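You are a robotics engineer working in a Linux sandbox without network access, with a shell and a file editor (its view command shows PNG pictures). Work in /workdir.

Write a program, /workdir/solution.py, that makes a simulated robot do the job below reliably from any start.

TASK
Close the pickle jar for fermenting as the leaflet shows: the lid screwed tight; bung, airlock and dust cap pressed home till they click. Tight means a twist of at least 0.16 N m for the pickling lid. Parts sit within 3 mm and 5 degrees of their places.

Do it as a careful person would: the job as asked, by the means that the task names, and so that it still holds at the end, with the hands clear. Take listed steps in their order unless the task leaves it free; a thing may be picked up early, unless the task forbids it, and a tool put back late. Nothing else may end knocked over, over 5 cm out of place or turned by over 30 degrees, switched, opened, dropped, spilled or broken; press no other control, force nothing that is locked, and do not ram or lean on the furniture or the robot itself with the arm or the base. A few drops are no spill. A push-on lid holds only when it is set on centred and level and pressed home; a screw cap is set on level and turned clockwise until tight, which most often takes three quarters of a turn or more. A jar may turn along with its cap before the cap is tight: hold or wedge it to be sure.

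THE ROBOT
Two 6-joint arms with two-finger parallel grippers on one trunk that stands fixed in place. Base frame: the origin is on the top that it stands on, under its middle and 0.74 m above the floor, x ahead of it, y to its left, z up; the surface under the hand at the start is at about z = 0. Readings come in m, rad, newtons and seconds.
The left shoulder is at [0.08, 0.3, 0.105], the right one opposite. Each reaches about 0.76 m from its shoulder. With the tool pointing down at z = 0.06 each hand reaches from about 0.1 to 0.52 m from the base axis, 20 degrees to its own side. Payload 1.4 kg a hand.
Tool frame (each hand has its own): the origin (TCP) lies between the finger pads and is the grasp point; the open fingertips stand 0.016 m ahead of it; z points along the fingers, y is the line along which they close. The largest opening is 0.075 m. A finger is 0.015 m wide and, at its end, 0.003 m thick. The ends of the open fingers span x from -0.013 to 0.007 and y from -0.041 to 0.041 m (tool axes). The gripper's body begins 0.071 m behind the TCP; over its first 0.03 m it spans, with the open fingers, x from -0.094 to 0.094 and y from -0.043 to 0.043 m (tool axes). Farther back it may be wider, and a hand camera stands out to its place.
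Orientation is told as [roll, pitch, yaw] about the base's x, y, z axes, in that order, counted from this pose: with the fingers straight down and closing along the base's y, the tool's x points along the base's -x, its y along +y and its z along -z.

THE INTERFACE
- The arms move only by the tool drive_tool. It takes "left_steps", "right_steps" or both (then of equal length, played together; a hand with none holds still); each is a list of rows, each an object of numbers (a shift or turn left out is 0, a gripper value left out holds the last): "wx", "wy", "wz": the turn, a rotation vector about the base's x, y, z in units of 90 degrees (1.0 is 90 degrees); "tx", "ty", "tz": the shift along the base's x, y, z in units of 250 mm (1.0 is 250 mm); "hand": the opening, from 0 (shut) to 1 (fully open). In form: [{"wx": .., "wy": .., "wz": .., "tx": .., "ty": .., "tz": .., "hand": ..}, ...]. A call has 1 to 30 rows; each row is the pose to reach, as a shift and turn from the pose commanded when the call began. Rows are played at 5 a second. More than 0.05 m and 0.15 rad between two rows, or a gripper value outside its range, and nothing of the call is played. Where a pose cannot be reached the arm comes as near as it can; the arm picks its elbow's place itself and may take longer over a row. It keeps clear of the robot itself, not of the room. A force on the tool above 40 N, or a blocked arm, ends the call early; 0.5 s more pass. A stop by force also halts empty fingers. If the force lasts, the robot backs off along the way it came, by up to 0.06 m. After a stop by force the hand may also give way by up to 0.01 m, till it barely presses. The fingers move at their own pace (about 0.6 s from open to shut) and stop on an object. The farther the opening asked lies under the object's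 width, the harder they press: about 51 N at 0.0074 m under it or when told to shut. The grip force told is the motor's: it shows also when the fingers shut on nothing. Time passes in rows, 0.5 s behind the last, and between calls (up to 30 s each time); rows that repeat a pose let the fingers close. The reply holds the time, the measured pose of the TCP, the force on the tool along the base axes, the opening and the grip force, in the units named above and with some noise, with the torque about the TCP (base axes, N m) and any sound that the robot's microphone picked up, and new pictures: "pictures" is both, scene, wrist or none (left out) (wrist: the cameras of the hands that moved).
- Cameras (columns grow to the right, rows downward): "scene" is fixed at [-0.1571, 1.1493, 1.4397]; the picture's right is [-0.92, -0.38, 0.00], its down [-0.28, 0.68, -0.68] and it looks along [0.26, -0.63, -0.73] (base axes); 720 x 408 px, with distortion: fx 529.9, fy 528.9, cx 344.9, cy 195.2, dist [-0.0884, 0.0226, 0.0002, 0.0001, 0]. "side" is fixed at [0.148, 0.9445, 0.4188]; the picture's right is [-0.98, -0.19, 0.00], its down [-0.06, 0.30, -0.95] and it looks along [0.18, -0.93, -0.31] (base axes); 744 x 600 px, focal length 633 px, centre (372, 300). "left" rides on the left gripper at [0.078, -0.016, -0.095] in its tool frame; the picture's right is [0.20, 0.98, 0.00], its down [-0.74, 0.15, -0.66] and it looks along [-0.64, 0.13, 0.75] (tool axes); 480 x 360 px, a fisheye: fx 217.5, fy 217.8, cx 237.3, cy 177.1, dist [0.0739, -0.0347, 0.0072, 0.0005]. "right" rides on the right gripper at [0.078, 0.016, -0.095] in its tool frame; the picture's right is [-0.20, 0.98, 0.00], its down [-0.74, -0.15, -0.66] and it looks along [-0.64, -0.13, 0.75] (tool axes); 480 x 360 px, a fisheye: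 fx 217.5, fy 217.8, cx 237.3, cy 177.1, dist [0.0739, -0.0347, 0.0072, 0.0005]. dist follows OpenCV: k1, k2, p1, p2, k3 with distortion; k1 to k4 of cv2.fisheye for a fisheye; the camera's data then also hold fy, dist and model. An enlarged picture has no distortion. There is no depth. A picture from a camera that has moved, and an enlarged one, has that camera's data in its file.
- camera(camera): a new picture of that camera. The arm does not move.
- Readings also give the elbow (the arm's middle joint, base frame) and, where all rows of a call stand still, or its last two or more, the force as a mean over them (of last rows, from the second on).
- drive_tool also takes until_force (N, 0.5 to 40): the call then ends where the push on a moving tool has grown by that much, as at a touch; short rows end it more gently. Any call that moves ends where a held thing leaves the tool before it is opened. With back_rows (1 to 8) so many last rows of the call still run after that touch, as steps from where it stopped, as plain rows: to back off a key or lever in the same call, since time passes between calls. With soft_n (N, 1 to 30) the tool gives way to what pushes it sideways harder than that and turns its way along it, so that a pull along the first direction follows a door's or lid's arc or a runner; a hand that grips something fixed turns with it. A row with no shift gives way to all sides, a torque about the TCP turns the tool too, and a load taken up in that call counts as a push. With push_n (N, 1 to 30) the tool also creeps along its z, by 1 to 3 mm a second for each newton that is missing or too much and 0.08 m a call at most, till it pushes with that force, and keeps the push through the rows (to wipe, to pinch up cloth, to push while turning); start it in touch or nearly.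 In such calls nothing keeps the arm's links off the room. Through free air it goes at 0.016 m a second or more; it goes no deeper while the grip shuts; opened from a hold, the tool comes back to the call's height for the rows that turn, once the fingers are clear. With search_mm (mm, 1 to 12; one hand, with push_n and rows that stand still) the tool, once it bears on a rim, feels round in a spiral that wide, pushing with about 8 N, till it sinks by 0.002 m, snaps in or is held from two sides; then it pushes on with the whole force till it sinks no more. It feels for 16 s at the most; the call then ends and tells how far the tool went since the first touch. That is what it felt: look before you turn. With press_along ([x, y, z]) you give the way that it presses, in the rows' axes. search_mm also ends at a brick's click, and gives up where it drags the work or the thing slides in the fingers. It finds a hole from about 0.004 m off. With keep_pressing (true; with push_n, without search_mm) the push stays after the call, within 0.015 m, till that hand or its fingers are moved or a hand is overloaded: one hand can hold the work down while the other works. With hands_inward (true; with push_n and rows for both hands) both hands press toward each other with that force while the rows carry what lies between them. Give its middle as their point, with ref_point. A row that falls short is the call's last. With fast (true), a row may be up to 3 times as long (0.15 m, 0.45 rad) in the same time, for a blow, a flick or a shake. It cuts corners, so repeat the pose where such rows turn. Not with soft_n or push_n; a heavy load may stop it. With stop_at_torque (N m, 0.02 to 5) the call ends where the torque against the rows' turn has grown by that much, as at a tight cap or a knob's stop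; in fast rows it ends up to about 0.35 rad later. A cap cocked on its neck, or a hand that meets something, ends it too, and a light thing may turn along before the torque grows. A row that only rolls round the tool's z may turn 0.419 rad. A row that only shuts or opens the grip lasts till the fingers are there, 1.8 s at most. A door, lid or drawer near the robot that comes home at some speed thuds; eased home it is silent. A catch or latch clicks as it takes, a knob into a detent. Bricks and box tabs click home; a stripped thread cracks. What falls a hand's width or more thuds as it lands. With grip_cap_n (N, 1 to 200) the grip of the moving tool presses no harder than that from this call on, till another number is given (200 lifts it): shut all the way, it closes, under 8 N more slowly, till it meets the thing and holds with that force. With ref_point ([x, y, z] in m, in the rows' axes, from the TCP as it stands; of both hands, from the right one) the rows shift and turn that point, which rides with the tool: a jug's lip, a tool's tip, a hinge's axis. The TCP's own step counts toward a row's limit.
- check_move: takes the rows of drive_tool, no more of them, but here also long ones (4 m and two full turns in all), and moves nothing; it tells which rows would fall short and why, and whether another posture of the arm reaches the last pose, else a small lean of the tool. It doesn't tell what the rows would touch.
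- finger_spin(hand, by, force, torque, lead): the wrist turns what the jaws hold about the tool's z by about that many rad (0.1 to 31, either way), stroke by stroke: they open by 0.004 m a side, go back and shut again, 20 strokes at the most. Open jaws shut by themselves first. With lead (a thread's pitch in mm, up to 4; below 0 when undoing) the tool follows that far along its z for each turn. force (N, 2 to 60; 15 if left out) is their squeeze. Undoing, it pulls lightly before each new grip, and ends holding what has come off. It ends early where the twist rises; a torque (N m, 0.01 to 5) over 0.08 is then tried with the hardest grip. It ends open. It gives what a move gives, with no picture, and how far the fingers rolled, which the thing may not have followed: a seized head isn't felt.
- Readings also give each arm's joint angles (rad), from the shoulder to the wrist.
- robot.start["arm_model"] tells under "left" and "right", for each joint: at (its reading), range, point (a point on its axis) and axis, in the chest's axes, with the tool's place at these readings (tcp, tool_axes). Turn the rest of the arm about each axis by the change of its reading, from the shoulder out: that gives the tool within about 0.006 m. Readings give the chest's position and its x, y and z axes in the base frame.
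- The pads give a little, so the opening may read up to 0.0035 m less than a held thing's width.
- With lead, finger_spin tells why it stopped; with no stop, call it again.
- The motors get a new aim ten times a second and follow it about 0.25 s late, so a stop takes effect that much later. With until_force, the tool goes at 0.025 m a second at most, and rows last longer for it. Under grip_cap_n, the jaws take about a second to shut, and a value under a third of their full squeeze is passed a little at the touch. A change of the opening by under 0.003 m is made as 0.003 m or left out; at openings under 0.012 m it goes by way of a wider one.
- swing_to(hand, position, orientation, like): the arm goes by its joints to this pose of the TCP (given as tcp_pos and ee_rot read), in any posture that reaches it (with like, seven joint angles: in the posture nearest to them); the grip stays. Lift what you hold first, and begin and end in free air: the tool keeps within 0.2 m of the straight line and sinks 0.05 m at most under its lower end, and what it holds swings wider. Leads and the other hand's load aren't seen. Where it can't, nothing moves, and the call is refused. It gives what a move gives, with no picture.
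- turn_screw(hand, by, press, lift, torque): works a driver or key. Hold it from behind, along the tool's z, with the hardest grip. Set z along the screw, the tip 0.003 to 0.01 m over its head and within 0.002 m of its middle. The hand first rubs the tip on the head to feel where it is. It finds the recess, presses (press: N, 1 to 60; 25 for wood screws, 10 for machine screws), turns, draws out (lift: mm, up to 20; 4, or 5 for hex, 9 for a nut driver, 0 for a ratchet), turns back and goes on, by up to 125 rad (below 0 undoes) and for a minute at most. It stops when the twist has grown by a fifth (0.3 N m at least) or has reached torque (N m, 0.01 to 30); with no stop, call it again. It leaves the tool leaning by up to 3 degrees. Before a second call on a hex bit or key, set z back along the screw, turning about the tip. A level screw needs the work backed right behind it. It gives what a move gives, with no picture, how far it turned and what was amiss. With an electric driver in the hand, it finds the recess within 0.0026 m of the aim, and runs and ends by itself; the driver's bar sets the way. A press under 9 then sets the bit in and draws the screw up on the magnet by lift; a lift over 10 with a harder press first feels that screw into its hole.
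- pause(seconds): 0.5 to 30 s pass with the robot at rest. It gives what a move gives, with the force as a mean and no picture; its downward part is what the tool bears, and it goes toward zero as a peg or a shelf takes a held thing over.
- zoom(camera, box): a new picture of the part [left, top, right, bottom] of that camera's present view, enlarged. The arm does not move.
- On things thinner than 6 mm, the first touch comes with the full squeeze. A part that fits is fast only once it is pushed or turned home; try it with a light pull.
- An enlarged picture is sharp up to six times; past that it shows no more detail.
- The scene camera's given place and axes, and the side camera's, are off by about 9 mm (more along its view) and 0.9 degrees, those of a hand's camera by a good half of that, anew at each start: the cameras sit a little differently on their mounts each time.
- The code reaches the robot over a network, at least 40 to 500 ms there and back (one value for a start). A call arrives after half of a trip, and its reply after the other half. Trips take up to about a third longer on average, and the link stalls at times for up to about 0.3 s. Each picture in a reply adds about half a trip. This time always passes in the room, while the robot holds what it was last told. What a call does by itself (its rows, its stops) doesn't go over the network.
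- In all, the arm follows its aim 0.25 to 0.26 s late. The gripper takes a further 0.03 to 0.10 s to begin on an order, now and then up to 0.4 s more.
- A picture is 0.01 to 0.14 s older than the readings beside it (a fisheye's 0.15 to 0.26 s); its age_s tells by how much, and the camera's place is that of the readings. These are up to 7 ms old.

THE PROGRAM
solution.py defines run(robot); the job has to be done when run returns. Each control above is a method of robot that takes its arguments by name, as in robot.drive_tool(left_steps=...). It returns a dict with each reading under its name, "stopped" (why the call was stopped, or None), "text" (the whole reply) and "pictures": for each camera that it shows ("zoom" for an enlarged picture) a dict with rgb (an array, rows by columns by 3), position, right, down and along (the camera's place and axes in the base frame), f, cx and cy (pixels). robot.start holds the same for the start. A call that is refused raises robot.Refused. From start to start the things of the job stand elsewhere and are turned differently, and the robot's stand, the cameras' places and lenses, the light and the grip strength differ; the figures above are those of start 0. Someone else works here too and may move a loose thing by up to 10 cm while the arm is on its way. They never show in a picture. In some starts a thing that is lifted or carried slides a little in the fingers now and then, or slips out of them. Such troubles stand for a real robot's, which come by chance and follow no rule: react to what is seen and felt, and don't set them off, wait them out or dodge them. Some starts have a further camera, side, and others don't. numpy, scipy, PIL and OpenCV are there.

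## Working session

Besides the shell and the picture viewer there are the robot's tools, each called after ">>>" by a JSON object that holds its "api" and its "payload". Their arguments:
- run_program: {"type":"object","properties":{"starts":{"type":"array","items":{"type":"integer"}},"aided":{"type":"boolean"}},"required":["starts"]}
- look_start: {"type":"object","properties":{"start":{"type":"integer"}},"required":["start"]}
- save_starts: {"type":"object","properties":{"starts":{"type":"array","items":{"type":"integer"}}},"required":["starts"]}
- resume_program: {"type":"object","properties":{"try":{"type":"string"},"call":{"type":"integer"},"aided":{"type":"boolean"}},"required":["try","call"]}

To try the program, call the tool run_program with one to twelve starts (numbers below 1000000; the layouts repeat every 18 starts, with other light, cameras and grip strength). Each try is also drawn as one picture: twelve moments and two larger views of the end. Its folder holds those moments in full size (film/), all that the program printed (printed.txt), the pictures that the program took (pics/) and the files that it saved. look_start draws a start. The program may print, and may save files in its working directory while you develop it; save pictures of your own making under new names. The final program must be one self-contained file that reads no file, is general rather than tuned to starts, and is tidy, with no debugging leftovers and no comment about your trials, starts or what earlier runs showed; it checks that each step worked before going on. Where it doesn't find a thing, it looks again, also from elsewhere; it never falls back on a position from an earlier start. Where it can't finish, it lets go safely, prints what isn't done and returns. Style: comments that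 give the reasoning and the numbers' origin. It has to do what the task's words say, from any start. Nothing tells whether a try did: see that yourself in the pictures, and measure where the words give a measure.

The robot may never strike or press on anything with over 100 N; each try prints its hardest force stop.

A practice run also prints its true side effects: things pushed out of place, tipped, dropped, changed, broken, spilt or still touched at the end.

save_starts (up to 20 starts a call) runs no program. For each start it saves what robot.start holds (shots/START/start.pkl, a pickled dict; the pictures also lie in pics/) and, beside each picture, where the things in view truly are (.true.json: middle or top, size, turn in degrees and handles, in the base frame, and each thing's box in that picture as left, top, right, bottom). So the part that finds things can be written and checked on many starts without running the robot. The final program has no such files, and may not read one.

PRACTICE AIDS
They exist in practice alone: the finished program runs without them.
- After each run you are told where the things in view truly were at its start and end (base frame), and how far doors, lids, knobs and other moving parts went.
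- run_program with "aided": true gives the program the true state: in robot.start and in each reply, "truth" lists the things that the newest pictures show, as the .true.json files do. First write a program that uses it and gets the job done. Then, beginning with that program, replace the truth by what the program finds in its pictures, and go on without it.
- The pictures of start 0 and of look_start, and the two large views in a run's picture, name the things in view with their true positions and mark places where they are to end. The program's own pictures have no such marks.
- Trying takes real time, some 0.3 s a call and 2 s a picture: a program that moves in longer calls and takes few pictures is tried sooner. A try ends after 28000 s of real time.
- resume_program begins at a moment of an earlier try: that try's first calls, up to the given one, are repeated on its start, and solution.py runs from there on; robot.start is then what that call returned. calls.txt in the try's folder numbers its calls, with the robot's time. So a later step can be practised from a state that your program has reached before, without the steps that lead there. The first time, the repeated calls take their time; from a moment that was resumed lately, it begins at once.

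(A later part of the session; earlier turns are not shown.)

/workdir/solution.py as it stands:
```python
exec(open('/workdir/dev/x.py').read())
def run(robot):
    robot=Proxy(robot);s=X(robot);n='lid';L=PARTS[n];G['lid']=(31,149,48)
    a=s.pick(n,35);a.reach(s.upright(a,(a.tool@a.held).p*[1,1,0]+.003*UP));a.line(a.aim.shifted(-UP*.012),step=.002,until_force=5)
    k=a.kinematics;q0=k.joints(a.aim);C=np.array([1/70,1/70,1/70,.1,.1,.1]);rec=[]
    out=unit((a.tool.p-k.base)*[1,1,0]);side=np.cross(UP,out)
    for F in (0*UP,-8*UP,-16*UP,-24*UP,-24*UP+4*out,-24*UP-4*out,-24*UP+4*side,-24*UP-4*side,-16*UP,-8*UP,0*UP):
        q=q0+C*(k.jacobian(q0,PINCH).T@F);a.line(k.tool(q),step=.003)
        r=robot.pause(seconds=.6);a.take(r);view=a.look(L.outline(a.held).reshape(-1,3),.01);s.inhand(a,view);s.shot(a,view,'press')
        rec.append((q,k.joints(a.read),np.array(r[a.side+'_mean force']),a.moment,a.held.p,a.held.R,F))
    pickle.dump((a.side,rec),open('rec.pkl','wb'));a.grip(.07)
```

```bash
cd /workdir && cat dev/x.py
```

```text
exec(open('/workdir/dev/h.py').read())
PINCH=np.array([.001,0,.011])
#        pinch height, seat, width
G=dict(disc=(23,120,14),weight=(15,125,42),lid=(29,149,48),ring=(9.5,167,58),bung=(23,177,33),airlock=(36,183,36),bell=(31,236,24),cap=(9.5,250,44))
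JAR=Jar()
def stance(a,xy,zs,lean,gap,offs=range(-100,101,10)):
    b=np.arctan2(*(xy-a.kinematics.base[:2])[::-1]);res=(-9,0)
    for off in offs:
        R=tool_axes(b+off*DEG,lean);qs=[a.kinematics.joints(Pose(np.r_[xy,z]-R@PINCH,R)) for z in zs]
        sp=min(a.spare(q) for q in qs)
        if sp<0: continue
        cl=min(gap(q) for q in qs)
        res=max(res,(min(sp/.12,cl/.02,1.3)-abs(off)*2e-3,b+off*DEG))
    return res
class X:
    def __init__(s,robot):
        s.robot=robot;s.arms=[Arm(robot,h) for h in HANDS];s.arms[0].other,s.arms[1].other=s.arms[::-1]
        for a in s.arms: a.calibrate()
        for a in s.arms: s.park(a)
    def park(s,a):
        if np.linalg.norm(a.read.p-a.rest.p)>.01: a.travel(a.rest,true_obstacles())
    def plan(s,n,want=30):
        g,z,w=G[n];c=np.array(Dev.T[n]['centre'][:2]);J=np.array(Dev.T['jar']['centre'][:2]);R=[]
        for i,a in enumerate(s.arms):
            g1=a.clearance(true_obstacles([n]),min(w+24,75)*MM,-.03,True);g2=a.clearance(true_obstacles([*G,'jar']),w*MM,0,True)
            for lean in range(15,56 if n=='airlock' else 41,5):
                p=stance(a,c,[g*MM,PARTS[n].height+.05],lean*DEG,g1);q=stance(a,J,[(g+z)*MM,(g+max(z,150)+40)*MM],lean*DEG,g2,range(-30,31,10))
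                R.append((min(p[0],q[0])-abs(lean-want)*.01,i,lean*DEG,p[1],q[1]))
        note('plan',n,np.round(max(R),2));assert max(R)[0]>0;return max(R)[1:]
    def sight(s,a,model,place,view,within,tilt,tag,extra=(),spin=1e-4):
        """an upright thing: levels the arm, returns its pose"""
        cam=a.tool@a.mount;scr=a.screens()+list(extra);g=cam.inverse()@place
        F=find(view,model,g,scr,within,tilt,spin)
        z=(cam@F.pose).p[2];a.level(a.mount@F.pose,0 if z<.05 else z)
        new=a.tool@a.mount@F.pose
        note(tag,'sup',F.support,F.count,'moved',(F.pose.out(model.middle)-g.out(model.middle))/MM,angle_between(F.pose.axis,g.axis)/DEG,'at',new.p/MM,'axis',new.axis[:2]/DEG,'off',np.round(a.offsets/DEG,1))
        s.items.append((model,F.pose,scr));return new.turned(rot_between(new.axis,UP),new.out(model.middle))
    def inhand(s,a,view,within=5*MM,tilt=5*DEG):
        g=a.mount.inverse()@a.held;scr=a.screens()[:1];F=find(view,a.part,g,scr,within,tilt);a.held=a.mount@F.pose
        note('held',a.part.name,'sup',F.support,F.count,'moved',(F.pose.out(a.part.middle)-g.out(a.part.middle))/MM,rotvec_of(rot_between(a.mount.R@g.axis,a.held.axis))/DEG,'axis',(a.tool@a.held).axis[:2]/DEG,tr(a.part.name))
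        s.items.append((a.part,F.pose,scr))
    def shot(s,a,view,tag):
        show(view,s.items,tag,mount=(a.mount.p,a.mount.R),opening=a.opening,side=a.side,q=a.q-a.offsets,offsets=a.offsets);s.items=[]
    def pick(s,n,want=30,force=200):
        part=PARTS[n];g,z,w=G[n];s.items=[]
        while True:
            i,lean,h1,h2=s.plan(n,want);a=s.arms[i];c=np.array(Dev.T[n]['centre'][:2]);R=tool_axes(h1,lean)
            s.park(a.other)
            place=Pose([*c,0],np.eye(3));at=lambda up:Pose(place.p+UP*(g*MM+up)-R@PINCH,R)
            top=part.height-g*MM+7*MM
            a.travel(at(top+.045),true_obstacles(),min(w+24,76)*MM)
            view=a.look(part.outline(a.tool.inverse()@place).reshape(-1,3),.035)
            if n not in Dev.fresh: a.glance()
            if np.linalg.norm(Dev.T[n]['centre'][:2]-c)<.01: break
        place=s.sight(a,part,place,view,.028,6*DEG,n);s.shot(a,view,n+'_hover')
        for up in (top+.01,3*MM):
            a.reach(at(up));view=a.look(part.outline(a.tool.inverse()@place).reshape(-1,3),.012)
            place=s.sight(a,part,place,view,.007,3*DEG,n);s.shot(a,view,n+'_near')
        a.reach(at(0));a.grip(0,force);a.part=part;a.held=a.tool.inverse()@place
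        for k in range(2):
            view=a.look(part.outline(a.held).reshape(-1,3),.01);s.inhand(a,view);s.shot(a,view,n+'_held')
            if k==0:a.line(a.aim.shifted(UP*.05),step=.012)
        s.a=i;s.R=tool_axes(h2,lean);return a
    def upright(s,a,foot):
        R=rot_between((a.tool@a.held).axis,UP)@a.tool.R;return Pose(foot-R@a.held.p,R)
    def both(s,a,model,place,top,within,tilt,tag,low=0,spin=1e-4,r=.045):
        pts=np.vstack([a.tool.local(place.out(box((-r*.7,r*.7),(-r*.7,r*.7),(low,top))))]+([a.part.outline(a.held).reshape(-1,3)] if a.part else []))
        view=a.look(pts,within+.004)
        if a.part:s.inhand(a,view,3*MM,3*DEG)
        place=s.sight(a,model,place,view,within,tilt,tag,spin=spin)
        if a.part:
            h=a.tool@a.held;note('   REL',(h.out(a.part.middle)-place.p)/MM,h.axis[:2]/DEG,tr(a.part.name,getattr(model,'name','')))
        s.shot(a,view,tag);return place
    def bring(s,a,foot):
        J=np.r_[Dev.T['jar']['centre'][:2],0]
        a.travel(Pose(J+UP*foot-s.R@a.held.p,s.R),true_obstacles([a.part.name]))
        return Pose(J,np.eye(3))
```

```bash
cd /workdir && cat dev/mont.py && ls shots/0 shots/0/pics runs/010_start5 runs/010_start5/o | head -120 && cat shots/0/pics/*scene.true.json | head -80
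```

```text
import sys,cv2,numpy as np
def mont(files,out,cols,scale=1.0):
    ims=[cv2.imread(f) if isinstance(f,str) else f for f in files]
    h=max(i.shape[0] for i in ims);w=max(i.shape[1] for i in ims)
    rows=(len(ims)+cols-1)//cols
    M=np.zeros((rows*h,cols*w,3),np.uint8)
    for k,i in enumerate(ims):
        M[k//cols*h:k//cols*h+i.shape[0],k%cols*w:k%cols*w+i.shape[1]]=i
    if scale!=1: M=cv2.resize(M,None,fx=scale,fy=scale,interpolation=cv2.INTER_AREA if scale<1 else cv2.INTER_CUBIC)
    cv2.imwrite(out,M)
if __name__=='__main__':
    mont(sys.argv[4:],sys.argv[1],int(sys.argv[2]),float(sys.argv[3]))
runs/010_start5:
calls.txt
film
film.png
log.txt
o
pics
printed.txt
solution.py
state_113_ring_over.pkl
state_118_ring_done.pkl
state_149_bung_over.pkl
state_160_bung_done.pkl
state_181_airlock_over.pkl
state_192_airlock_done.pkl
state_217_bell_over.pkl
state_222_bell_done.pkl
state_248_cap_over.pkl
state_259_cap_done.pkl
texts.txt

runs/010_start5/o:
085_ring_hover.jpg
085_ring_hover.pkl
088_ring_near.jpg
088_ring_near.pkl
092_ring_near.jpg
092_ring_near.pkl
097_ring_held.jpg
097_ring_held.pkl
099_ring_held.jpg
099_ring_held.pkl
101_ring.jpg
101_ring.pkl
105_ring.jpg
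105_ring.pkl
109_ring.jpg
109_ring.pkl
113_ring.jpg
113_ring.pkl
115_ring.jpg
115_ring.pkl
118_ring.jpg
118_ring.pkl
120_bung_hover.jpg
120_bung_hover.pkl
124_bung_near.jpg
124_bung_near.pkl
128_bung_near.jpg
128_bung_near.pkl
133_bung_held.jpg
133_bung_held.pkl
135_bung_held.jpg
135_bung_held.pkl
137_bung.jpg
137_bung.pkl
141_bung.jpg
141_bung.pkl
145_bung.jpg
145_bung.pkl
149_bung.jpg
149_bung.pkl
151_bung.jpg
151_bung.pkl
153_bung.jpg
153_bung.pkl
155_bung.jpg
155_bung.pkl
157_bung.jpg
157_bung.pkl
160_bung.jpg
160_bung.pkl
162_airlock_hover.jpg
162_airlock_hover.pkl
164_airlock_near.jpg
164_airlock_near.pkl
166_airlock_near.jpg
166_airlock_near.pkl
169_airlock_held.jpg
169_airlock_held.pkl
171_airlock_held.jpg
171_airlock_held.pkl
173_airlock.jpg
173_airlock.pkl
177_airlock.jpg
177_airlock.pkl
179_airlock.jpg
179_airlock.pkl
181_airlock.jpg
181_airlock.pkl
183_airlock.jpg
183_airlock.pkl
185_airlock.jpg
185_airlock.pkl
187_airlock.jpg
187_airlock.pkl
189_airlock.jpg
189_airlock.pkl
192_airlock.jpg
192_airlock.pkl
194_bell_hover.jpg
194_bell_hover.pkl
196_bell_near.jpg
196_bell_near.pkl
198_bell_near.jpg
198_bell_near.pkl
201_bell_held.jpg
201_bell_held.pkl
203_bell_held.jpg
203_bell_held.pkl
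205_bell.jpg
205_bell.pkl
209_bell.jpg
209_bell.pkl
213_bell.jpg
213_bell.pkl
217_bell.jpg
217_bell.pkl
219_bell.jpg
219_bell.pkl
{"time_s": 0.0, "things": [{"name": "pressing disc", "centre": [0.39, 0.095, 0.02], "size": [0.072, 0.072, 0.04], "yaw": -143.0, "tilt": 0, "foot_top_z": [0.0, 0.04], "box": [303, 212, 323, 228]}, {"name": "stoneware weight", "centre": [0.457, 0.36, 0.014], "size": [0.042, 0.04, 0.028], "yaw": -89.0, "tilt": 0, "foot_top_z": [0.0, 0.028], "box": [252, 263, 266, 279]}, {"name": "day ring", "centre": [0.261, 0.198, 0.006], "size": [0.058, 0.057, 0.012], "yaw": 167.0, "tilt": 0, "foot_top_z": [0.0, 0.012], "box": [326, 245, 344, 262]}, {"name": "airlock bell", "centre": [0.259, -0.182, 0.017], "size": [0.024, 0.024, 0.033], "yaw": -38.0, "tilt": 0, "foot_top_z": [0.0, 0.033], "box": [372, 169, 379, 180]}, {"name": "pickling lid", "centre": [0.168, 0.085, 0.021], "size": [0.095, 0.095, 0.042], "yaw": -165.0, "tilt": 0, "foot_top_z": [0.0, 0.042], "box": [364, 224, 388, 248]}, {"name": "rubber bung", "centre": [0.533, -0.233, 0.013], "size": [0.033, 0.031, 0.026], "yaw": -75.0, "tilt": 0, "foot_top_z": [0.0, 0.026], "box": [309, 143, 318, 153]}, {"name": "airlock", "centre": [0.225, -0.331, 0.038], "size": [0.036, 0.036, 0.076], "yaw": 50.0, "tilt": 0, "foot_top_z": [0.0, 0.076], "box": [392, 138, 403, 156]}, {"name": "dust cap", "centre": [0.323, -0.414, 0.007], "size": [0.044, 0.044, 0.013], "yaw": 67.0, "tilt": 0, "foot_top_z": [0.0, 0.013], "box": [374, 131, 386, 139]}, {"name": "airlock block", "centre": [0.39, -0.29, 0.014], "size": [0.08, 0.08, 0.028], "yaw": -90.0, "tilt": 0, "foot_top_z": [0.0, 0.028], "box": [340, 137, 366, 160]}, {"name": "pickle jar", "centre": [0.35, -0.07, 0.086], "size": [0.092, 0.092, 0.155], "yaw": -90.0, "tilt": 0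, "foot_top_z": [0.008, 0.163], "box": [325, 152, 356, 191]}, {"name": "pickling leaflet", "centre": [0.66, 0.245, 0.133], "size": [0.42, 0.193, 0.265], "yaw": -92.0, "tilt": 0, "foot_top_z": [0.0, 0.265], "box": [153, 130, 275, 285]}, {"name": "canning jar", "centre": [0.7, -0.49, 0.059], "size": [0.078, 0.074, 0.118], "yaw": -76.0, "tilt": 0, "foot_top_z": [0.0, 0.118], "box": [293, 76, 312, 108]}, {"name": "canning jar", "centre": [0.67, -0.6, 0.059], "size": [0.078, 0.074, 0.118], "yaw": -101.0, "tilt": 0, "foot_top_z": [0.0, 0.118], "box": [310, 64, 328, 95]}]}
```

View /workdir/start0/pics/000_side.png

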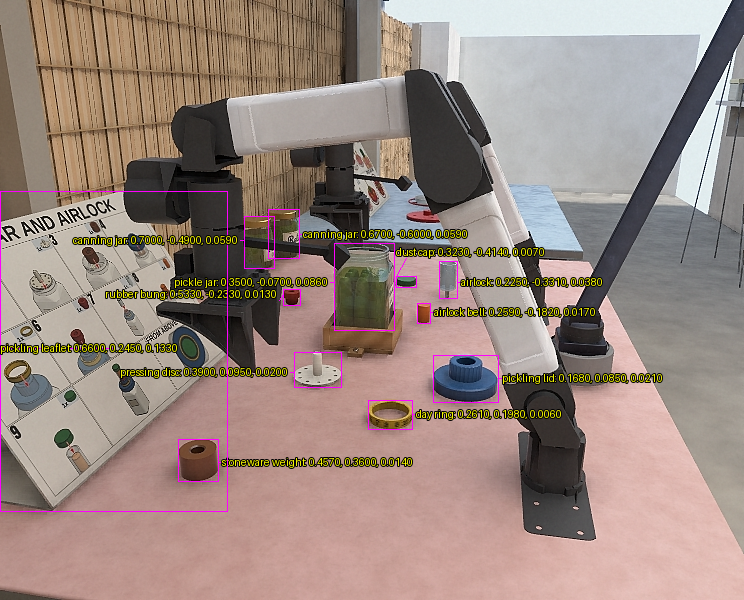

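```bash
cd /workdir && ls runs/002_start17/pics runs/003_start0/pics runs/003_start7/pics | grep -v json | head -80; cat runs/010_start5/solution.py; cat runs/009_start0/solution.py
```

```text
runs/002_start17/pics:
000_left.png
000_right.png
000_scene.png
000_side.png
001_zoom.png
002_zoom.png
003_zoom.png
004_zoom.png
005_zoom.png
006_zoom.png
007_zoom.png
008_zoom.png
009_zoom.png

runs/003_start0/pics:
000_left.png
000_right.png
000_scene.png
000_side.png
001_zoom.png
002_zoom.png
003_zoom.png
004_zoom.png
005_zoom.png
006_zoom.png
007_zoom.png
008_zoom.png
009_zoom.png
010_zoom.png
011_zoom.png
012_zoom.png
013_zoom.png
014_zoom.png
015_zoom.png
016_zoom.png
018_zoom.png
019_zoom.png
020_zoom.png
021_zoom.png
022_zoom.png
023_zoom.png
024_zoom.png

runs/003_start7/pics:
000_left.png
000_right.png
000_scene.png
000_side.png
001_zoom.png
002_zoom.png
003_zoom.png
004_zoom.png
005_zoom.png
006_zoom.png
007_zoom.png
008_zoom.png
009_zoom.png
010_zoom.png
011_zoom.png
013_zoom.png
014_zoom.png
015_zoom.png
016_zoom.png
017_zoom.png
018_zoom.png
019_zoom.png
020_zoom.png
021_zoom.png
022_zoom.png
023_zoom.png
025_zoom.png
exec(open('/workdir/dev/x.py').read())
def run(robot):
    robot=Proxy(robot);s=restore(robot,'/workdir/runs/008_start5/state_*stroke5.pkl',X);Dev.calls=82;Dev.T.update(truth(robot.start))
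    for a in s.arms: a.take(robot.start);a.aim=a.read
    SEAT=dict(lid=149,ring=167.2,bung=177,airlock=183,bell=215,cap=250)
    done=['lid']
    for n,entry in (('ring',191),('bung',191),('airlock',203),('bell',259),('cap',259)):
        stack=Group([(PARTS[k],ORIGIN.shifted(UP*SEAT[k]*MM)) for k in done if k not in('bell',)],UP*.18);stack.name='lid'
        a=s.pick(n,35)
        jar=s.bring(a,entry*MM+.03)
        jar=s.both(a,stack,jar,entry*MM,.015,3*DEG,n,.149)
        for z in (10,4,4):
            a.reach(s.upright(a,jar.p+UP*(entry+z)*MM),step=.005);jar=s.both(a,stack,jar,entry*MM,.004,2*DEG,n,.149)
        keep(s,n+'_over')
        depth=dict(ring=26,bung=24,airlock=30,bell=26,cap=18)[n]
        a.line(a.aim.shifted(-UP*depth*MM),step=.002,until_force=5)
        s.both(a,stack,jar,entry*MM,.004,2*DEG,n,.149)
        if n in('bung','airlock','cap'):
            for f in (10,18,26):
                a.drive([a.aim]*10,push_n=f,press_along=[0,0,-1])
                s.both(a,stack,jar,entry*MM,.004,2*DEG,n,.149)
        a.grip(a.opening+.014);a.part=None
        a.line(a.aim.shifted(UP*.03),step=.01);s.both(a,stack,jar,entry*MM+.03,.004,2*DEG,n,.149);note('DONE',tr(*done,n,'jar'))
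        done.append(n);keep(s,n+'_done')
exec(open('/workdir/dev/x.py').read())
def run(robot):
    robot=Proxy(robot);s=restore(robot,'/workdir/runs/008_start0/state_*stroke5.pkl',X);a=s.arms[s.a];L=PARTS['lid']
    place=a.tool@a.held;grasp=Pose(a.tool.p-place.p,a.tool.R)
    place=s.both(a,L,place,.042,.005,2*DEG,'lid')
    at=lambda h:a.reading_for(grasp.shifted(place.p).turned(rot_z((h+40)*DEG),place.p))
    for k in range(2):
        a.drive([at(h) for h in list(np.arange(-40,40,6))+[40,40]])
        place=s.both(a,L,place,.042,.005,2*DEG,'lid');a.line(at(40));a.grip(0,200)
        for h in range(35,-41,-5):
            st=a.drive([at(h)]*2)
            if h%10==0: a.glance();note('   TURN',tr('lid','jar'))
            if st: return
        a.grip(.062)
```

```bash
cd /workdir && python dev/mont.py dev/m1.png 6 0.45 runs/003_start0/pics/0*_zoom.png && python dev/mont.py dev/m2.png 3 0.6 runs/002_start17/pics/0*_zoom.png
```

```text
(no output)
```

View /workdir/dev/m1.png

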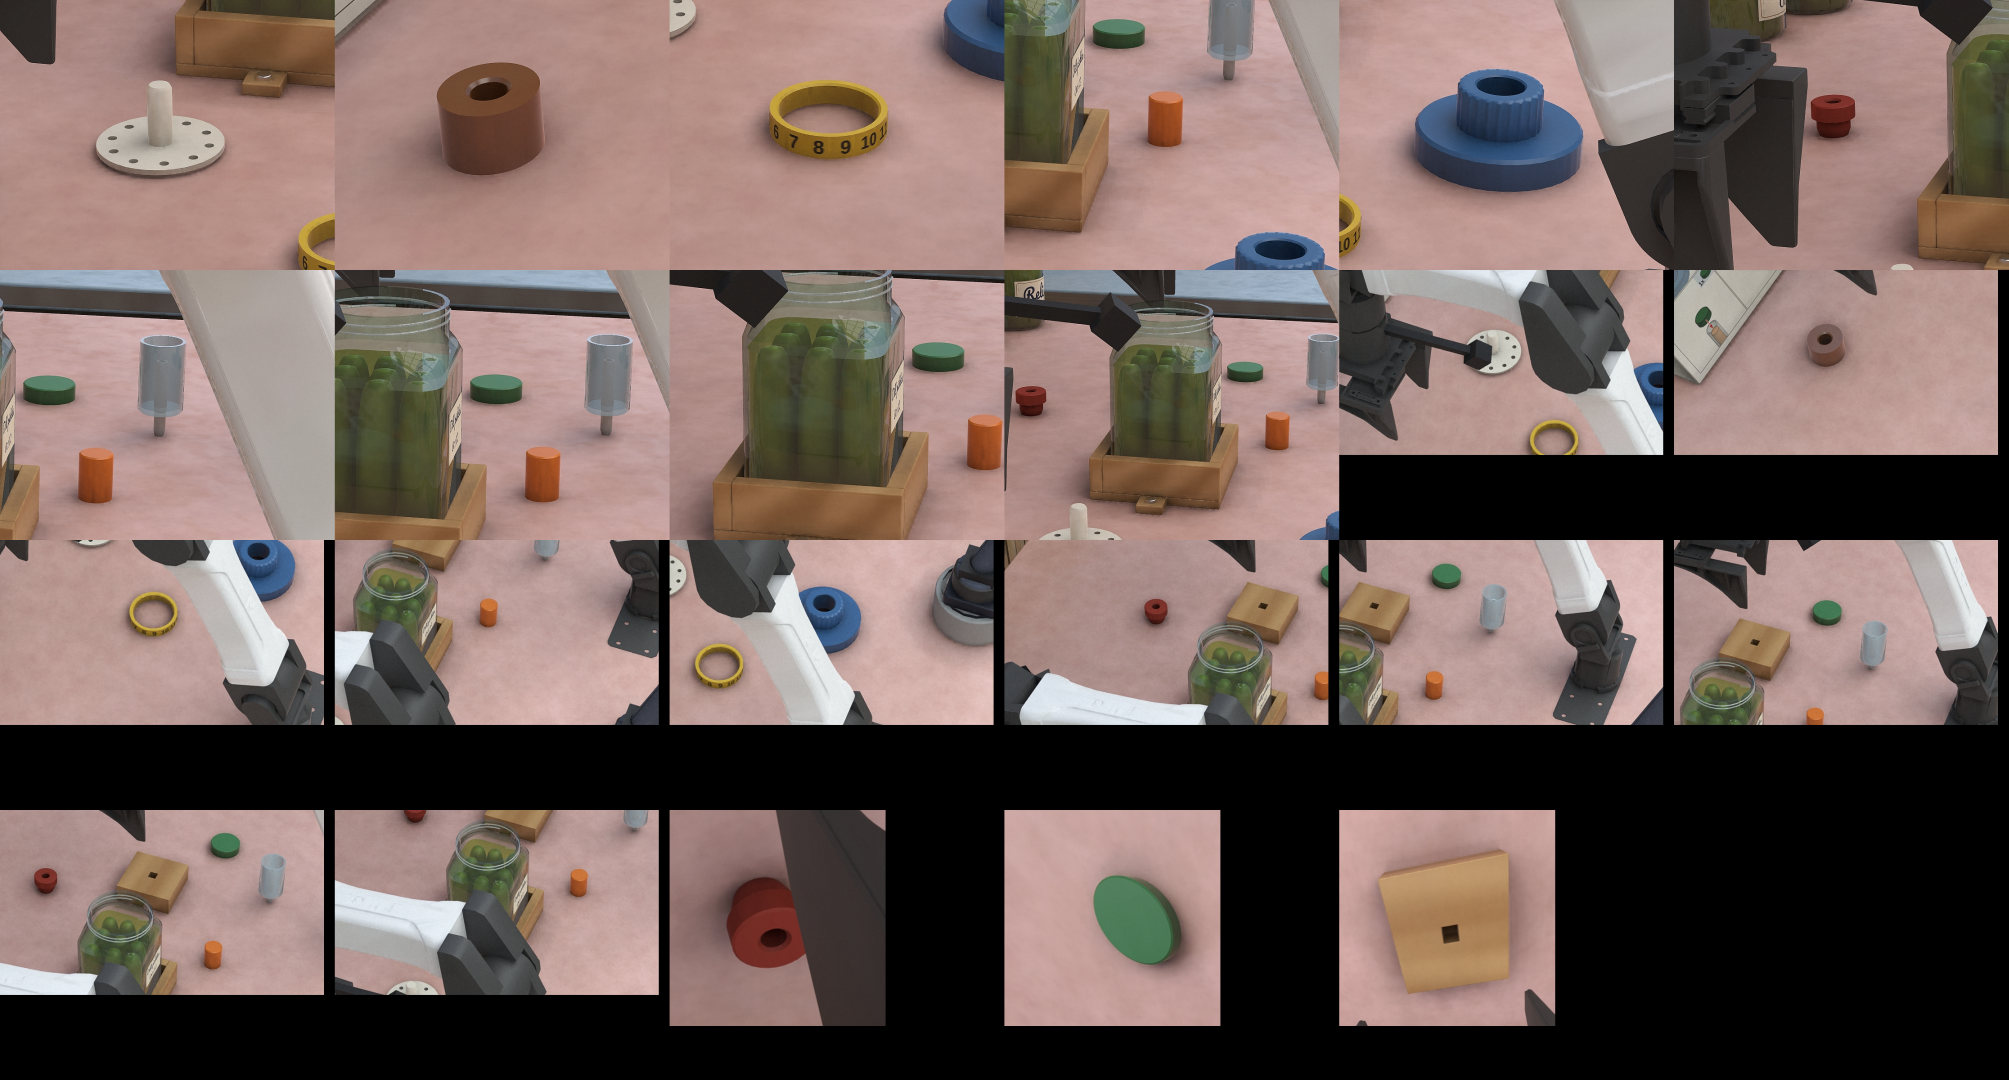

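View /workdir/dev/m2.png

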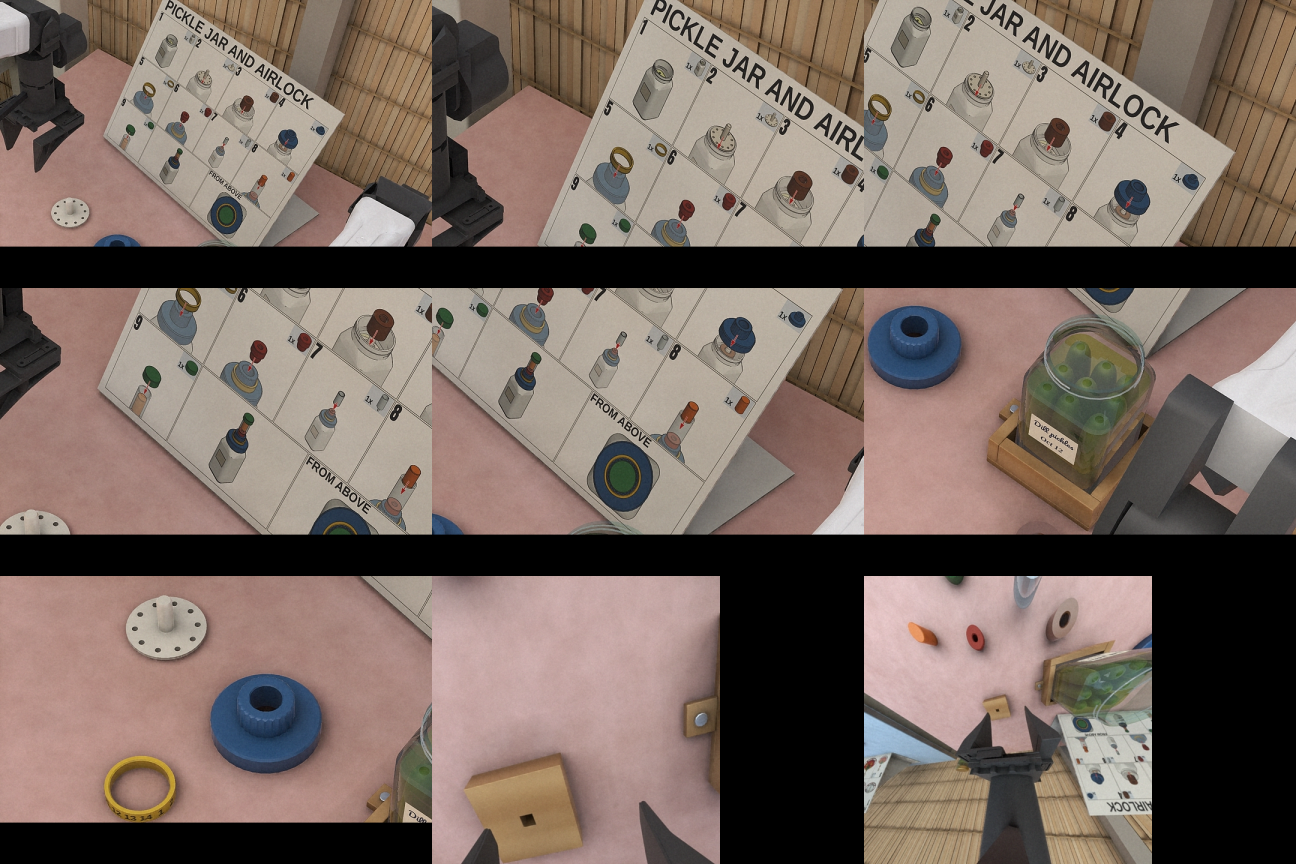

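```bash
cd /workdir && sed -n '/^\[149\]/,/^\[192\]/p' runs/010_start5/log.txt | cut -c1-260; grep -A25 '^154 ' runs/010_start5/texts.txt | head -40
```

```text
[149] held bung sup 0.876 238 moved [ 0.005 -0.011 -0.015] [ 0.029  0.025 -0.02 ] axis [0.045 0.126] <bung [  1   0 208] tilt 0 yaw 21.0>
[149] bung sup 0.517 335 moved [ 0.919 -0.417 -0.191] 0.048 at [354.079 -20.318  -0.043] axis [-0.021  0.02 ] off [-0.   0.  -0.5  0.  -0.8 -0. ]
[149]    REL [  0.54   -0.492 208.101] [0.058 0.113] <bung [  1   0 208] tilt 0 yaw 21.0> <lid [  0   0 170] tilt 0 yaw 128.0>
[149] STATE bung_over
[150]    t=189 r 13r [0.,0.,-24.] [0.,0.,0.] {'until_force': 5} -> [351.2,-26.2,209.2] F [-0.4,-1.5,-0.9] M [0.03,0.01,0.01] o 31.5 52.1 stopped in row 11 (right hand): the force on the tool changed by as much as was asked; the commanded pose now lies on the r
[151] held bung sup 0.661 240 moved [-0.053 -0.021  0.209] [ 0.015 -0.052 -0.011] axis [-0.104 -0.166] <bung [  0   0 192] tilt 0 yaw 21.0>
[151] bung sup 0.487 300 moved [0.119 0.114 0.273] 0.024 at [354.183 -19.989   0.017] axis [-0.008  0.009] off [-0.   0.  -0.5  0.  -0.9 -0. ]
[151]    REL [  0.208  -0.186 191.448] [-0.096 -0.175] <bung [  0   0 192] tilt 0 yaw 21.0> <lid [  0   0 170] tilt 0 yaw 128.0>
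[152]    t=192 r 10r [0.,0.,0.] [0.,0.,0.] {'push_n': 10, 'press_along': [0, 0, -1]} -> [351.7,-25.9,207.4] F [-3.7,-3.1,11.] M [-0.09,0.07,0.] o 31.5 52.3  
[153] held bung sup 0.656 240 moved [ 0.023  0.027 -0.013] [-0.027  0.078  0.019] axis [-0.719 -0.812] <bung [  1   0 191] tilt 1 yaw 21.0>
[153] bung sup 0.524 296 moved [-0.457 -1.263  0.702] 0.25 at [354.554 -20.188  -1.023] axis [0.086 0.087] off [-0.   0.  -0.5 -0.1 -0.9 -0. ]
[153]    REL [  0.608   0.476 191.208] [-0.81  -0.901] <bung [  1   0 191] tilt 1 yaw 21.0> <lid [  0   0 170] tilt 0 yaw 128.0>
[154]    t=195 r 10r [0.,0.,0.] [0.,0.,0.] {'push_n': 18, 'press_along': [0, 0, -1]} -> [352.1,-25.9,205.2] F [-4.9,-5.7,18.3] M [-0.1,0.08,0.] o 31.5 51.7  
[155] held bung sup 0.639 242 moved [-0.008 -0.008 -0.16 ] [-0.037  0.256  0.027] axis [-1.067 -1.227] <bung [  1   1 191] tilt 2 yaw 21.0>
[155] bung sup 0.482 288 moved [-0.961 -2.525  1.757] 0.364 at [355.391 -20.009  -2.232] axis [0.112 0.144] off [-0.   0.  -0.6 -0.2 -0.9  0. ]
[155]    REL [  0.466   0.473 190.966] [-1.184 -1.365] <bung [  1   1 191] tilt 2 yaw 21.0> <lid [  0   0 170] tilt 0 yaw 128.0>
[156]    t=199 r 10r [0.,0.,0.] [0.,0.,0.] {'push_n': 26, 'press_along': [0, 0, -1]} -> [351.8,-26.4,197.8] F [-9.1,-8.9,26.2] M [-0.1,0.02,0.05] o 31.5 51.6  {'heard': 'snap'}
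[157] held bung sup 0.681 237 moved [-0.078  0.092 -0.588] [ 0.064  3.436 -0.032] axis [0.7   0.755] <bung [  0   0 190] tilt 0 yaw 20.0>
[157] bung sup 0.523 287 moved [-1.79  -8.103  3.024] 1.154 at [355.928 -19.611  -6.331] axis [0.391 0.373] off [-0.  -0.  -0.8 -0.5 -0.8  0. ]
[157]    REL [  0.095   0.123 190.249] [0.254 0.333] <bung [  0   0 190] tilt 0 yaw 20.0> <lid [  0   0 170] tilt 0 yaw 128.0>
[158]    t=201 r 3r [0.,0.,0.] [0.,0.,0.] {'grip_cap_n': 200} -> [355.6,-22.,198.5] F [-8.7,-5.5,22.3] M [-0.3,-0.32,-0.2] o 44.4 0.0  
[159]    t=203 r 5r [0.,0.,30.] [0.,0.,0.]  -> [351.9,-25.6,210.6] F [-1.,-0.6,-1.] M [0.01,-0.02,0.02] o 44.4 0.0  
[160] bung sup 0.452 353 moved [-0.155  4.25   2.62 ] 0.887 at [356.551 -19.252   1.924] axis [-0.249 -0.249] off [-0.   0.  -0.7 -0.1 -0.9  0. ]
[160] DONE <lid [  0   0 170] tilt 0 yaw 129.0> <ring [276 -16   6] tilt 0 yaw 162.0> <bung [  0   0 190] tilt 0 yaw 21.0> <jar [350 -20  86] tilt 0 yaw -92.0>
[160] STATE bung_done
[160] plan airlock [ 1.26  1.    0.61 -0.52  0.77]
[160] travel 10 [np.float64(-0.001), np.float64(0.044)]
[161]    t=207 r 15r [-87.5,-309.2,-94.1] [-0.9,2.3,-74.3]  -> [265.6,-336.5,118.4] F [0.4,-0.2,0.7] M [0.,-0.03,-0.04] o 59.4 0.1  {'heard': 'pop'}
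[162] airlock sup 0.921 137 moved [2.162 0.44  9.004] 1.039 at [ 280.006 -335.208   -1.897] axis [-0.056  0.157] off [-0.   0.2 -0.9  0.2 -2.  -0.4]
[163]    t=209 r 3r [7.5,-2.2,-36.8] [-0.8,-0.4,-1.]  -> [272.4,-338.,81.9] F [0.3,-0.7,0.1] M [0.02,0.,0.] o 59.4 0.0  
[164] airlock sup 0.843 142 moved [ 0.559  0.762 -0.425] 0.131 at [ 280.36  -334.328   -0.761] axis [-0.005  0.049] off [-0.   0.2 -1.   0.2 -2.1 -0.4]
[165]    t=210 r 4r [-0.6,0.5,-53.] [-0.1,0.,-0.]  -> [271.3,-338.2,27.8] F [0.2,0.2,0.8] M [0.,0.04,-0.01] o 59.4 0.1  
[166] airlock sup 0.733 92 moved [0.384 1.974 1.552] 0.962 at [ 283.186 -336.587    1.501] axis [ 0.238 -0.23 ] off [-0.   0.1 -0.9 -0.3 -1.6 -0.4]
[167]    t=212 r 2r [1.6,-1.,-1.5] [0.4,0.5,0.3]  -> [272.7,-338.8,25.9] F [0.5,0.5,0.1] M [0.,0.02,0.] o 59.4 0.1  
[168]    t=213 r 3r [0.,0.,0.] [0.,0.,0.] {'grip_cap_n': 200} -> [272.4,-339.3,25.8] F [-1.,0.2,-0.6] M [0.01,0.,-0.02] o 34.2 52.0  
[169] held airlock sup 0.76 58 moved [-1.83  -0.216 -3.394] [ 1.555 -0.301 -0.988] axis [0.681 1.711] <airlock [ -78 -317   38] tilt 2 yaw 146.0>
[170]    t=215 r 6r [0.,0.,50.] [0.,0.,0.]  -> [272.5,-338.8,74.8] F [-0.3,0.5,-0.3] M [0.,0.03,0.] o 34.2 51.5  
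[171] held airlock sup 0.629 64 moved [-0.115 -0.416  0.157] [-0.583  2.48   0.449] axis [ 2.469 -0.193] <airlock [ -79 -317   87] tilt 1 yaw 146.0>
[171] travel 9 [np.float64(0.044), np.float64(0.022)]
[172]    t=219 r 15r [76.7,313.1,164.4] [0.3,0.9,73.5]  -> [348.2,-26.7,240.5] F [-1.2,-1.9,-1.1] M [0.,0.03,0.01] o 34.2 52.1  
[173] held airlock sup 0.727 66 moved [-0.522  0.342  1.077] [-0.843  1.583  0.612] axis [2.46  2.467] <airlock [ -7  -4 252] tilt 2 yaw -141.0>
[173] airlock sup 0.583 505 moved [0.567 5.303 3.757] 1.277 at [357.152 -19.465   2.67 ] axis [ 0.12  -0.081] off [-0.   0.4 -0.9 -0.3 -0.7 -1.1]
[173]    REL [ -5.408  -2.612 249.536] [1.802 3.4  ] <airlock [ -7  -4 252] tilt 2 yaw -141.0> <lid [  0   0 170] tilt 0 yaw 130.0>
[174]    t=222 r 5r [4.1,1.5,-16.1] [1.7,-0.4,-0.4]  -> [351.6,-25.3,229.5] F [-2.1,-1.,9.8] M [-0.08,0.12,0.01] o 34.2 51.6  
[175]    t=222 r 2r [1.3,1.1,7.8] [1.1,-1.1,0.1]  -> [352.6,-24.4,230.9] F [-1.1,-1.5,0.8] M [-0.04,0.,-0.02] o 34.2 52.2  
[176]    t=224 r 2r [0.6,0.5,6.9] [0.7,-0.7,0.1]  -> [354.8,-23.2,237.] F [-0.8,-1.,-0.6] M [0.,0.,0.03] o 34.2 52.1  
[177] held airlock sup 0.803 62 moved [ 0.586 -0.237 -1.4  ] [ 1.171 -2.446 -0.849] axis [-2.495 -0.456] <airlock [ -2  -1 248] tilt 3 yaw -141.0>
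[177] airlock sup 0.536 503 moved [-0.472  0.648 -0.001] 0.187 at [358.514 -19.67    2.43 ] axis [ 0.063 -0.037] off [-0.   0.5 -0.9 -0.5 -0.7 -1.2]
[177]    REL [ -0.822   0.359 246.216] [-2.558 -0.362] <airlock [ -2  -1 248] tilt 3 yaw -141.0> <lid [  0   0 170] tilt 0 yaw 130.0>
[178]    t=226 r 6r [-0.4,-1.7,-20.] [-2.4,4.6,-0.3]  -> [356.,-23.1,220.] F [-0.4,-1.,1.1] M [-0.02,0.,0.] o 34.2 52.1  
[179] held airlock sup 0.813 60 moved [ 0.305  0.591 -0.011] [ 0.357 -3.549 -0.334] axis [-1.504 -0.58 ] <airlock [  1  -1 231] tilt 1 yaw -141.0>
[179] airlock sup 0.554 465 moved [ 0.092 -1.608  0.279] 0.391 at [358.443 -18.984   0.877] axis [0.022 0.18 ] off [-0.   0.5 -0.8 -0.7 -1.  -1.5]
[179]    REL [  1.16    0.686 230.739] [-1.523 -0.799] <airlock [  1  -1 231] tilt 1 yaw -141.0> <lid [  0   0 170] tilt 0 yaw 130.0>
[180]    t=228 r 2r [-0.8,-0.4,-1.7] [-2.3,2.9,0.1]  -> [356.4,-22.4,217.3] F [2.1,0.4,-0.5] M [0.02,-0.03,0.02] o 34.2 52.4  
[181] held airlock sup 0.718 60 moved [-0.166 -0.214  0.273] [-0.248  1.853  0.21 ] axis [2.518 2.412] <airlock [  2   1 229] tilt 4 yaw -141.0>
[181] airlock sup 0.547 447 moved [ 0.114 -0.243  0.283] 0.447 at [358.98  -17.623   0.788] axis [0.145 0.137] off [-0.   0.5 -0.9 -0.9 -1.1 -1.6]
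[181]    REL [  2.404   1.458 228.08 ] [2.338 2.243] <airlock [  2   1 229] tilt 4 yaw -141.0> <lid [  0   0 170] tilt 0 yaw 130.0>
[181] STATE airlock_over
[182]    t=231 r 17r [0.,0.,-30.] [0.,0.,0.] {'until_force': 5} -> [356.,-20.4,213.6] F [-0.8,-1.8,-1.3] M [0.01,-0.01,-0.01] o 34.2 52.1 stopped in row 6 (right hand): the force on the tool changed by as much as was asked; the commanded pose now lies on the r
[183] held airlock sup 0.65 60 moved [-0.049 -0.016 -0.029] [ 0.031  0.069 -0.017] axis [1.804 1.638] <airlock [  3   1 225] tilt 4 yaw -141.0>
[183] airlock sup 0.476 423 moved [ 1.472 -0.888  0.519] 0.795 at [358.235 -16.185  -0.525] axis [-0.374 -0.132] off [-0.   0.5 -0.8 -0.6 -1.2 -1.5]
[183]    REL [  3.06    2.197 224.999] [2.176 1.779] <airlock [  3   1 225] tilt 4 yaw -141.0> <lid [  0   0 170] tilt 0 yaw 130.0>
[184]    t=234 r 10r [0.,0.,0.] [0.,0.,0.] {'push_n': 10, 'press_along': [0, 0, -1]} -> [356.4,-20.3,210.4] F [-2.7,-2.1,11.] M [-0.01,-0.08,0.03] o 34.2 51.7  
[185] held airlock sup 0.672 61 moved [ 0.041 -0.13  -0.145] [-0.192  0.306  0.13 ] axis [1.897 1.134] <airlock [  2   2 223] tilt 2 yaw -141.0>
[185] airlock sup 0.493 398 moved [ 1.241 -3.014 -0.521] 0.355 at [357.261 -16.831  -1.336] axis [-0.091  0.164] off [-0.   0.5 -0.8 -0.6 -1.3 -1.4]
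[185]    REL [  2.878   2.283 223.148] [1.963 0.979] <airlock [  2   2 223] tilt 2 yaw -141.0> <lid [  0   0 170] tilt 0 yaw 130.0>
[186]    t=238 r 10r [0.,0.,0.] [0.,0.,0.] {'push_n': 18, 'press_along': [0, 0, -1]} -> [356.3,-20.7,207.4] F [-5.9,-5.8,17.5] M [-0.19,-0.22,-0.07] o 34.2 51.8  {'heard': 'snap, snap'}
[187] held airlock sup 0.666 59 moved [-0.158  0.009 -0.181] [ 0.335 -1.166 -0.243] axis [0.152 0.246] <airlock [  1   0 222] tilt 1 yaw -141.0>
[187] airlock sup 0.52 347 moved [ 1.179 -3.372  0.582] 0.254 at [358.004 -16.18   -1.869] axis [0.12  0.028] off [-0.   0.4 -0.9 -0.6 -1.3 -1.4]
[187]    REL [  1.458   1.019 221.332] [0.03 0.2 ] <airlock [  1   0 222] tilt 1 yaw -141.0> <lid [  0   0 170] tilt 0 yaw 129.0>
[188]    t=241 r 10r [0.,0.,0.] [0.,0.,0.] {'push_n': 26, 'press_along': [0, 0, -1]} -> [356.2,-21.3,200.2] F [-6.,-5.9,26.6] M [-0.35,-0.13,0.01] o 34.2 52.2  
[189] held airlock sup 0.663 61 moved [ 0.088 -0.119 -0.162] [-0.079  2.05   0.117] axis [1.118 1.233] <airlock [  1   0 221] tilt 0 yaw -141.0>
[189] airlock sup 0.521 347 moved [-0.254 -9.431  1.974] 0.935 at [358.159 -16.906  -6.692] axis [0.226 0.361] off [-0.   0.3 -1.  -0.9 -1.3 -1.3]
[189]    REL [  1.159   1.029 221.215] [0.82  0.818] <airlock [  1   0 221] tilt 0 yaw -141.0> <lid [  0   0 170] tilt 0 yaw 129.0>
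[190]    t=243 r 3r [0.,0.,0.] [0.,0.,0.] {'grip_cap_n': 200} -> [357.,-18.9,199.7] F [-7.2,-4.5,22.9] M [-0.4,-0.29,-0.17] o 47.1 0.1  
[191]    t=245 r 5r [0.,0.,30.] [0.,0.,0.]  -> [355.5,-20.2,214.7] F [-0.3,-0.4,-0.7] M [0.02,0.,-0.01] o 47.4 0.0  
[192] airlock sup 0.526 508 moved [ 1.016  1.47  -0.26 ] 1.247 at [357.961 -17.525   0.744] axis [-0.352 -0.315] off [-0.   0.3 -0.9 -0.2 -1.3 -1.2]
154 t: 195.4
left_tcp_pos: [0.2641, 0.4486, 0.1889]
left_ee_rot: [0.026, -0.269, 0.576]
left_force: [-0.4, -0.2, 0.2]
left_mean force: [0.06, 0.07, -0.06]
left_moment: [-0.01, -0.01, 0.0]
left_opening: 0.0615
left_grip_force: 0.1
left_joint angles: [-0.613, -0.126, 0.0, 1.674, 1.323, 1.587, -0.035]
left_elbow: [0.0489, 0.2931, 0.3669]
right_tcp_pos: [0.3521, -0.0259, 0.2052]
right_ee_rot: [-0.005, -0.633, 0.773]
right_force: [-4.9, -5.7, 18.3]
right_mean force: [-5.37, -4.98, 17.47]
right_moment: [-0.1, 0.08, 0.0]
right_opening: 0.0315
right_grip_force: 51.7
right_joint angles: [0.752, 0.106, 0.0, 1.477, 0.925, 1.564, -0.016]
right_elbow: [0.095, -0.2672, 0.3681]
right joints allow a turn about the tool's z of: [2.094, -2.094]
chest position: [0.0001, -0.0, 0.1051]
chest axes: [[1.0, 0.0, 0.0002], [0.0, 1.0, 0.0], [-0.0002, 0.0, 1.0]]
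156 t: 198.9
left_tcp_pos: [0.2641, 0.4486, 0.1889]
left_ee_rot: [0.026, -0.269, 0.576]
left_force: [-0.5, 0.4, 0.1]
```

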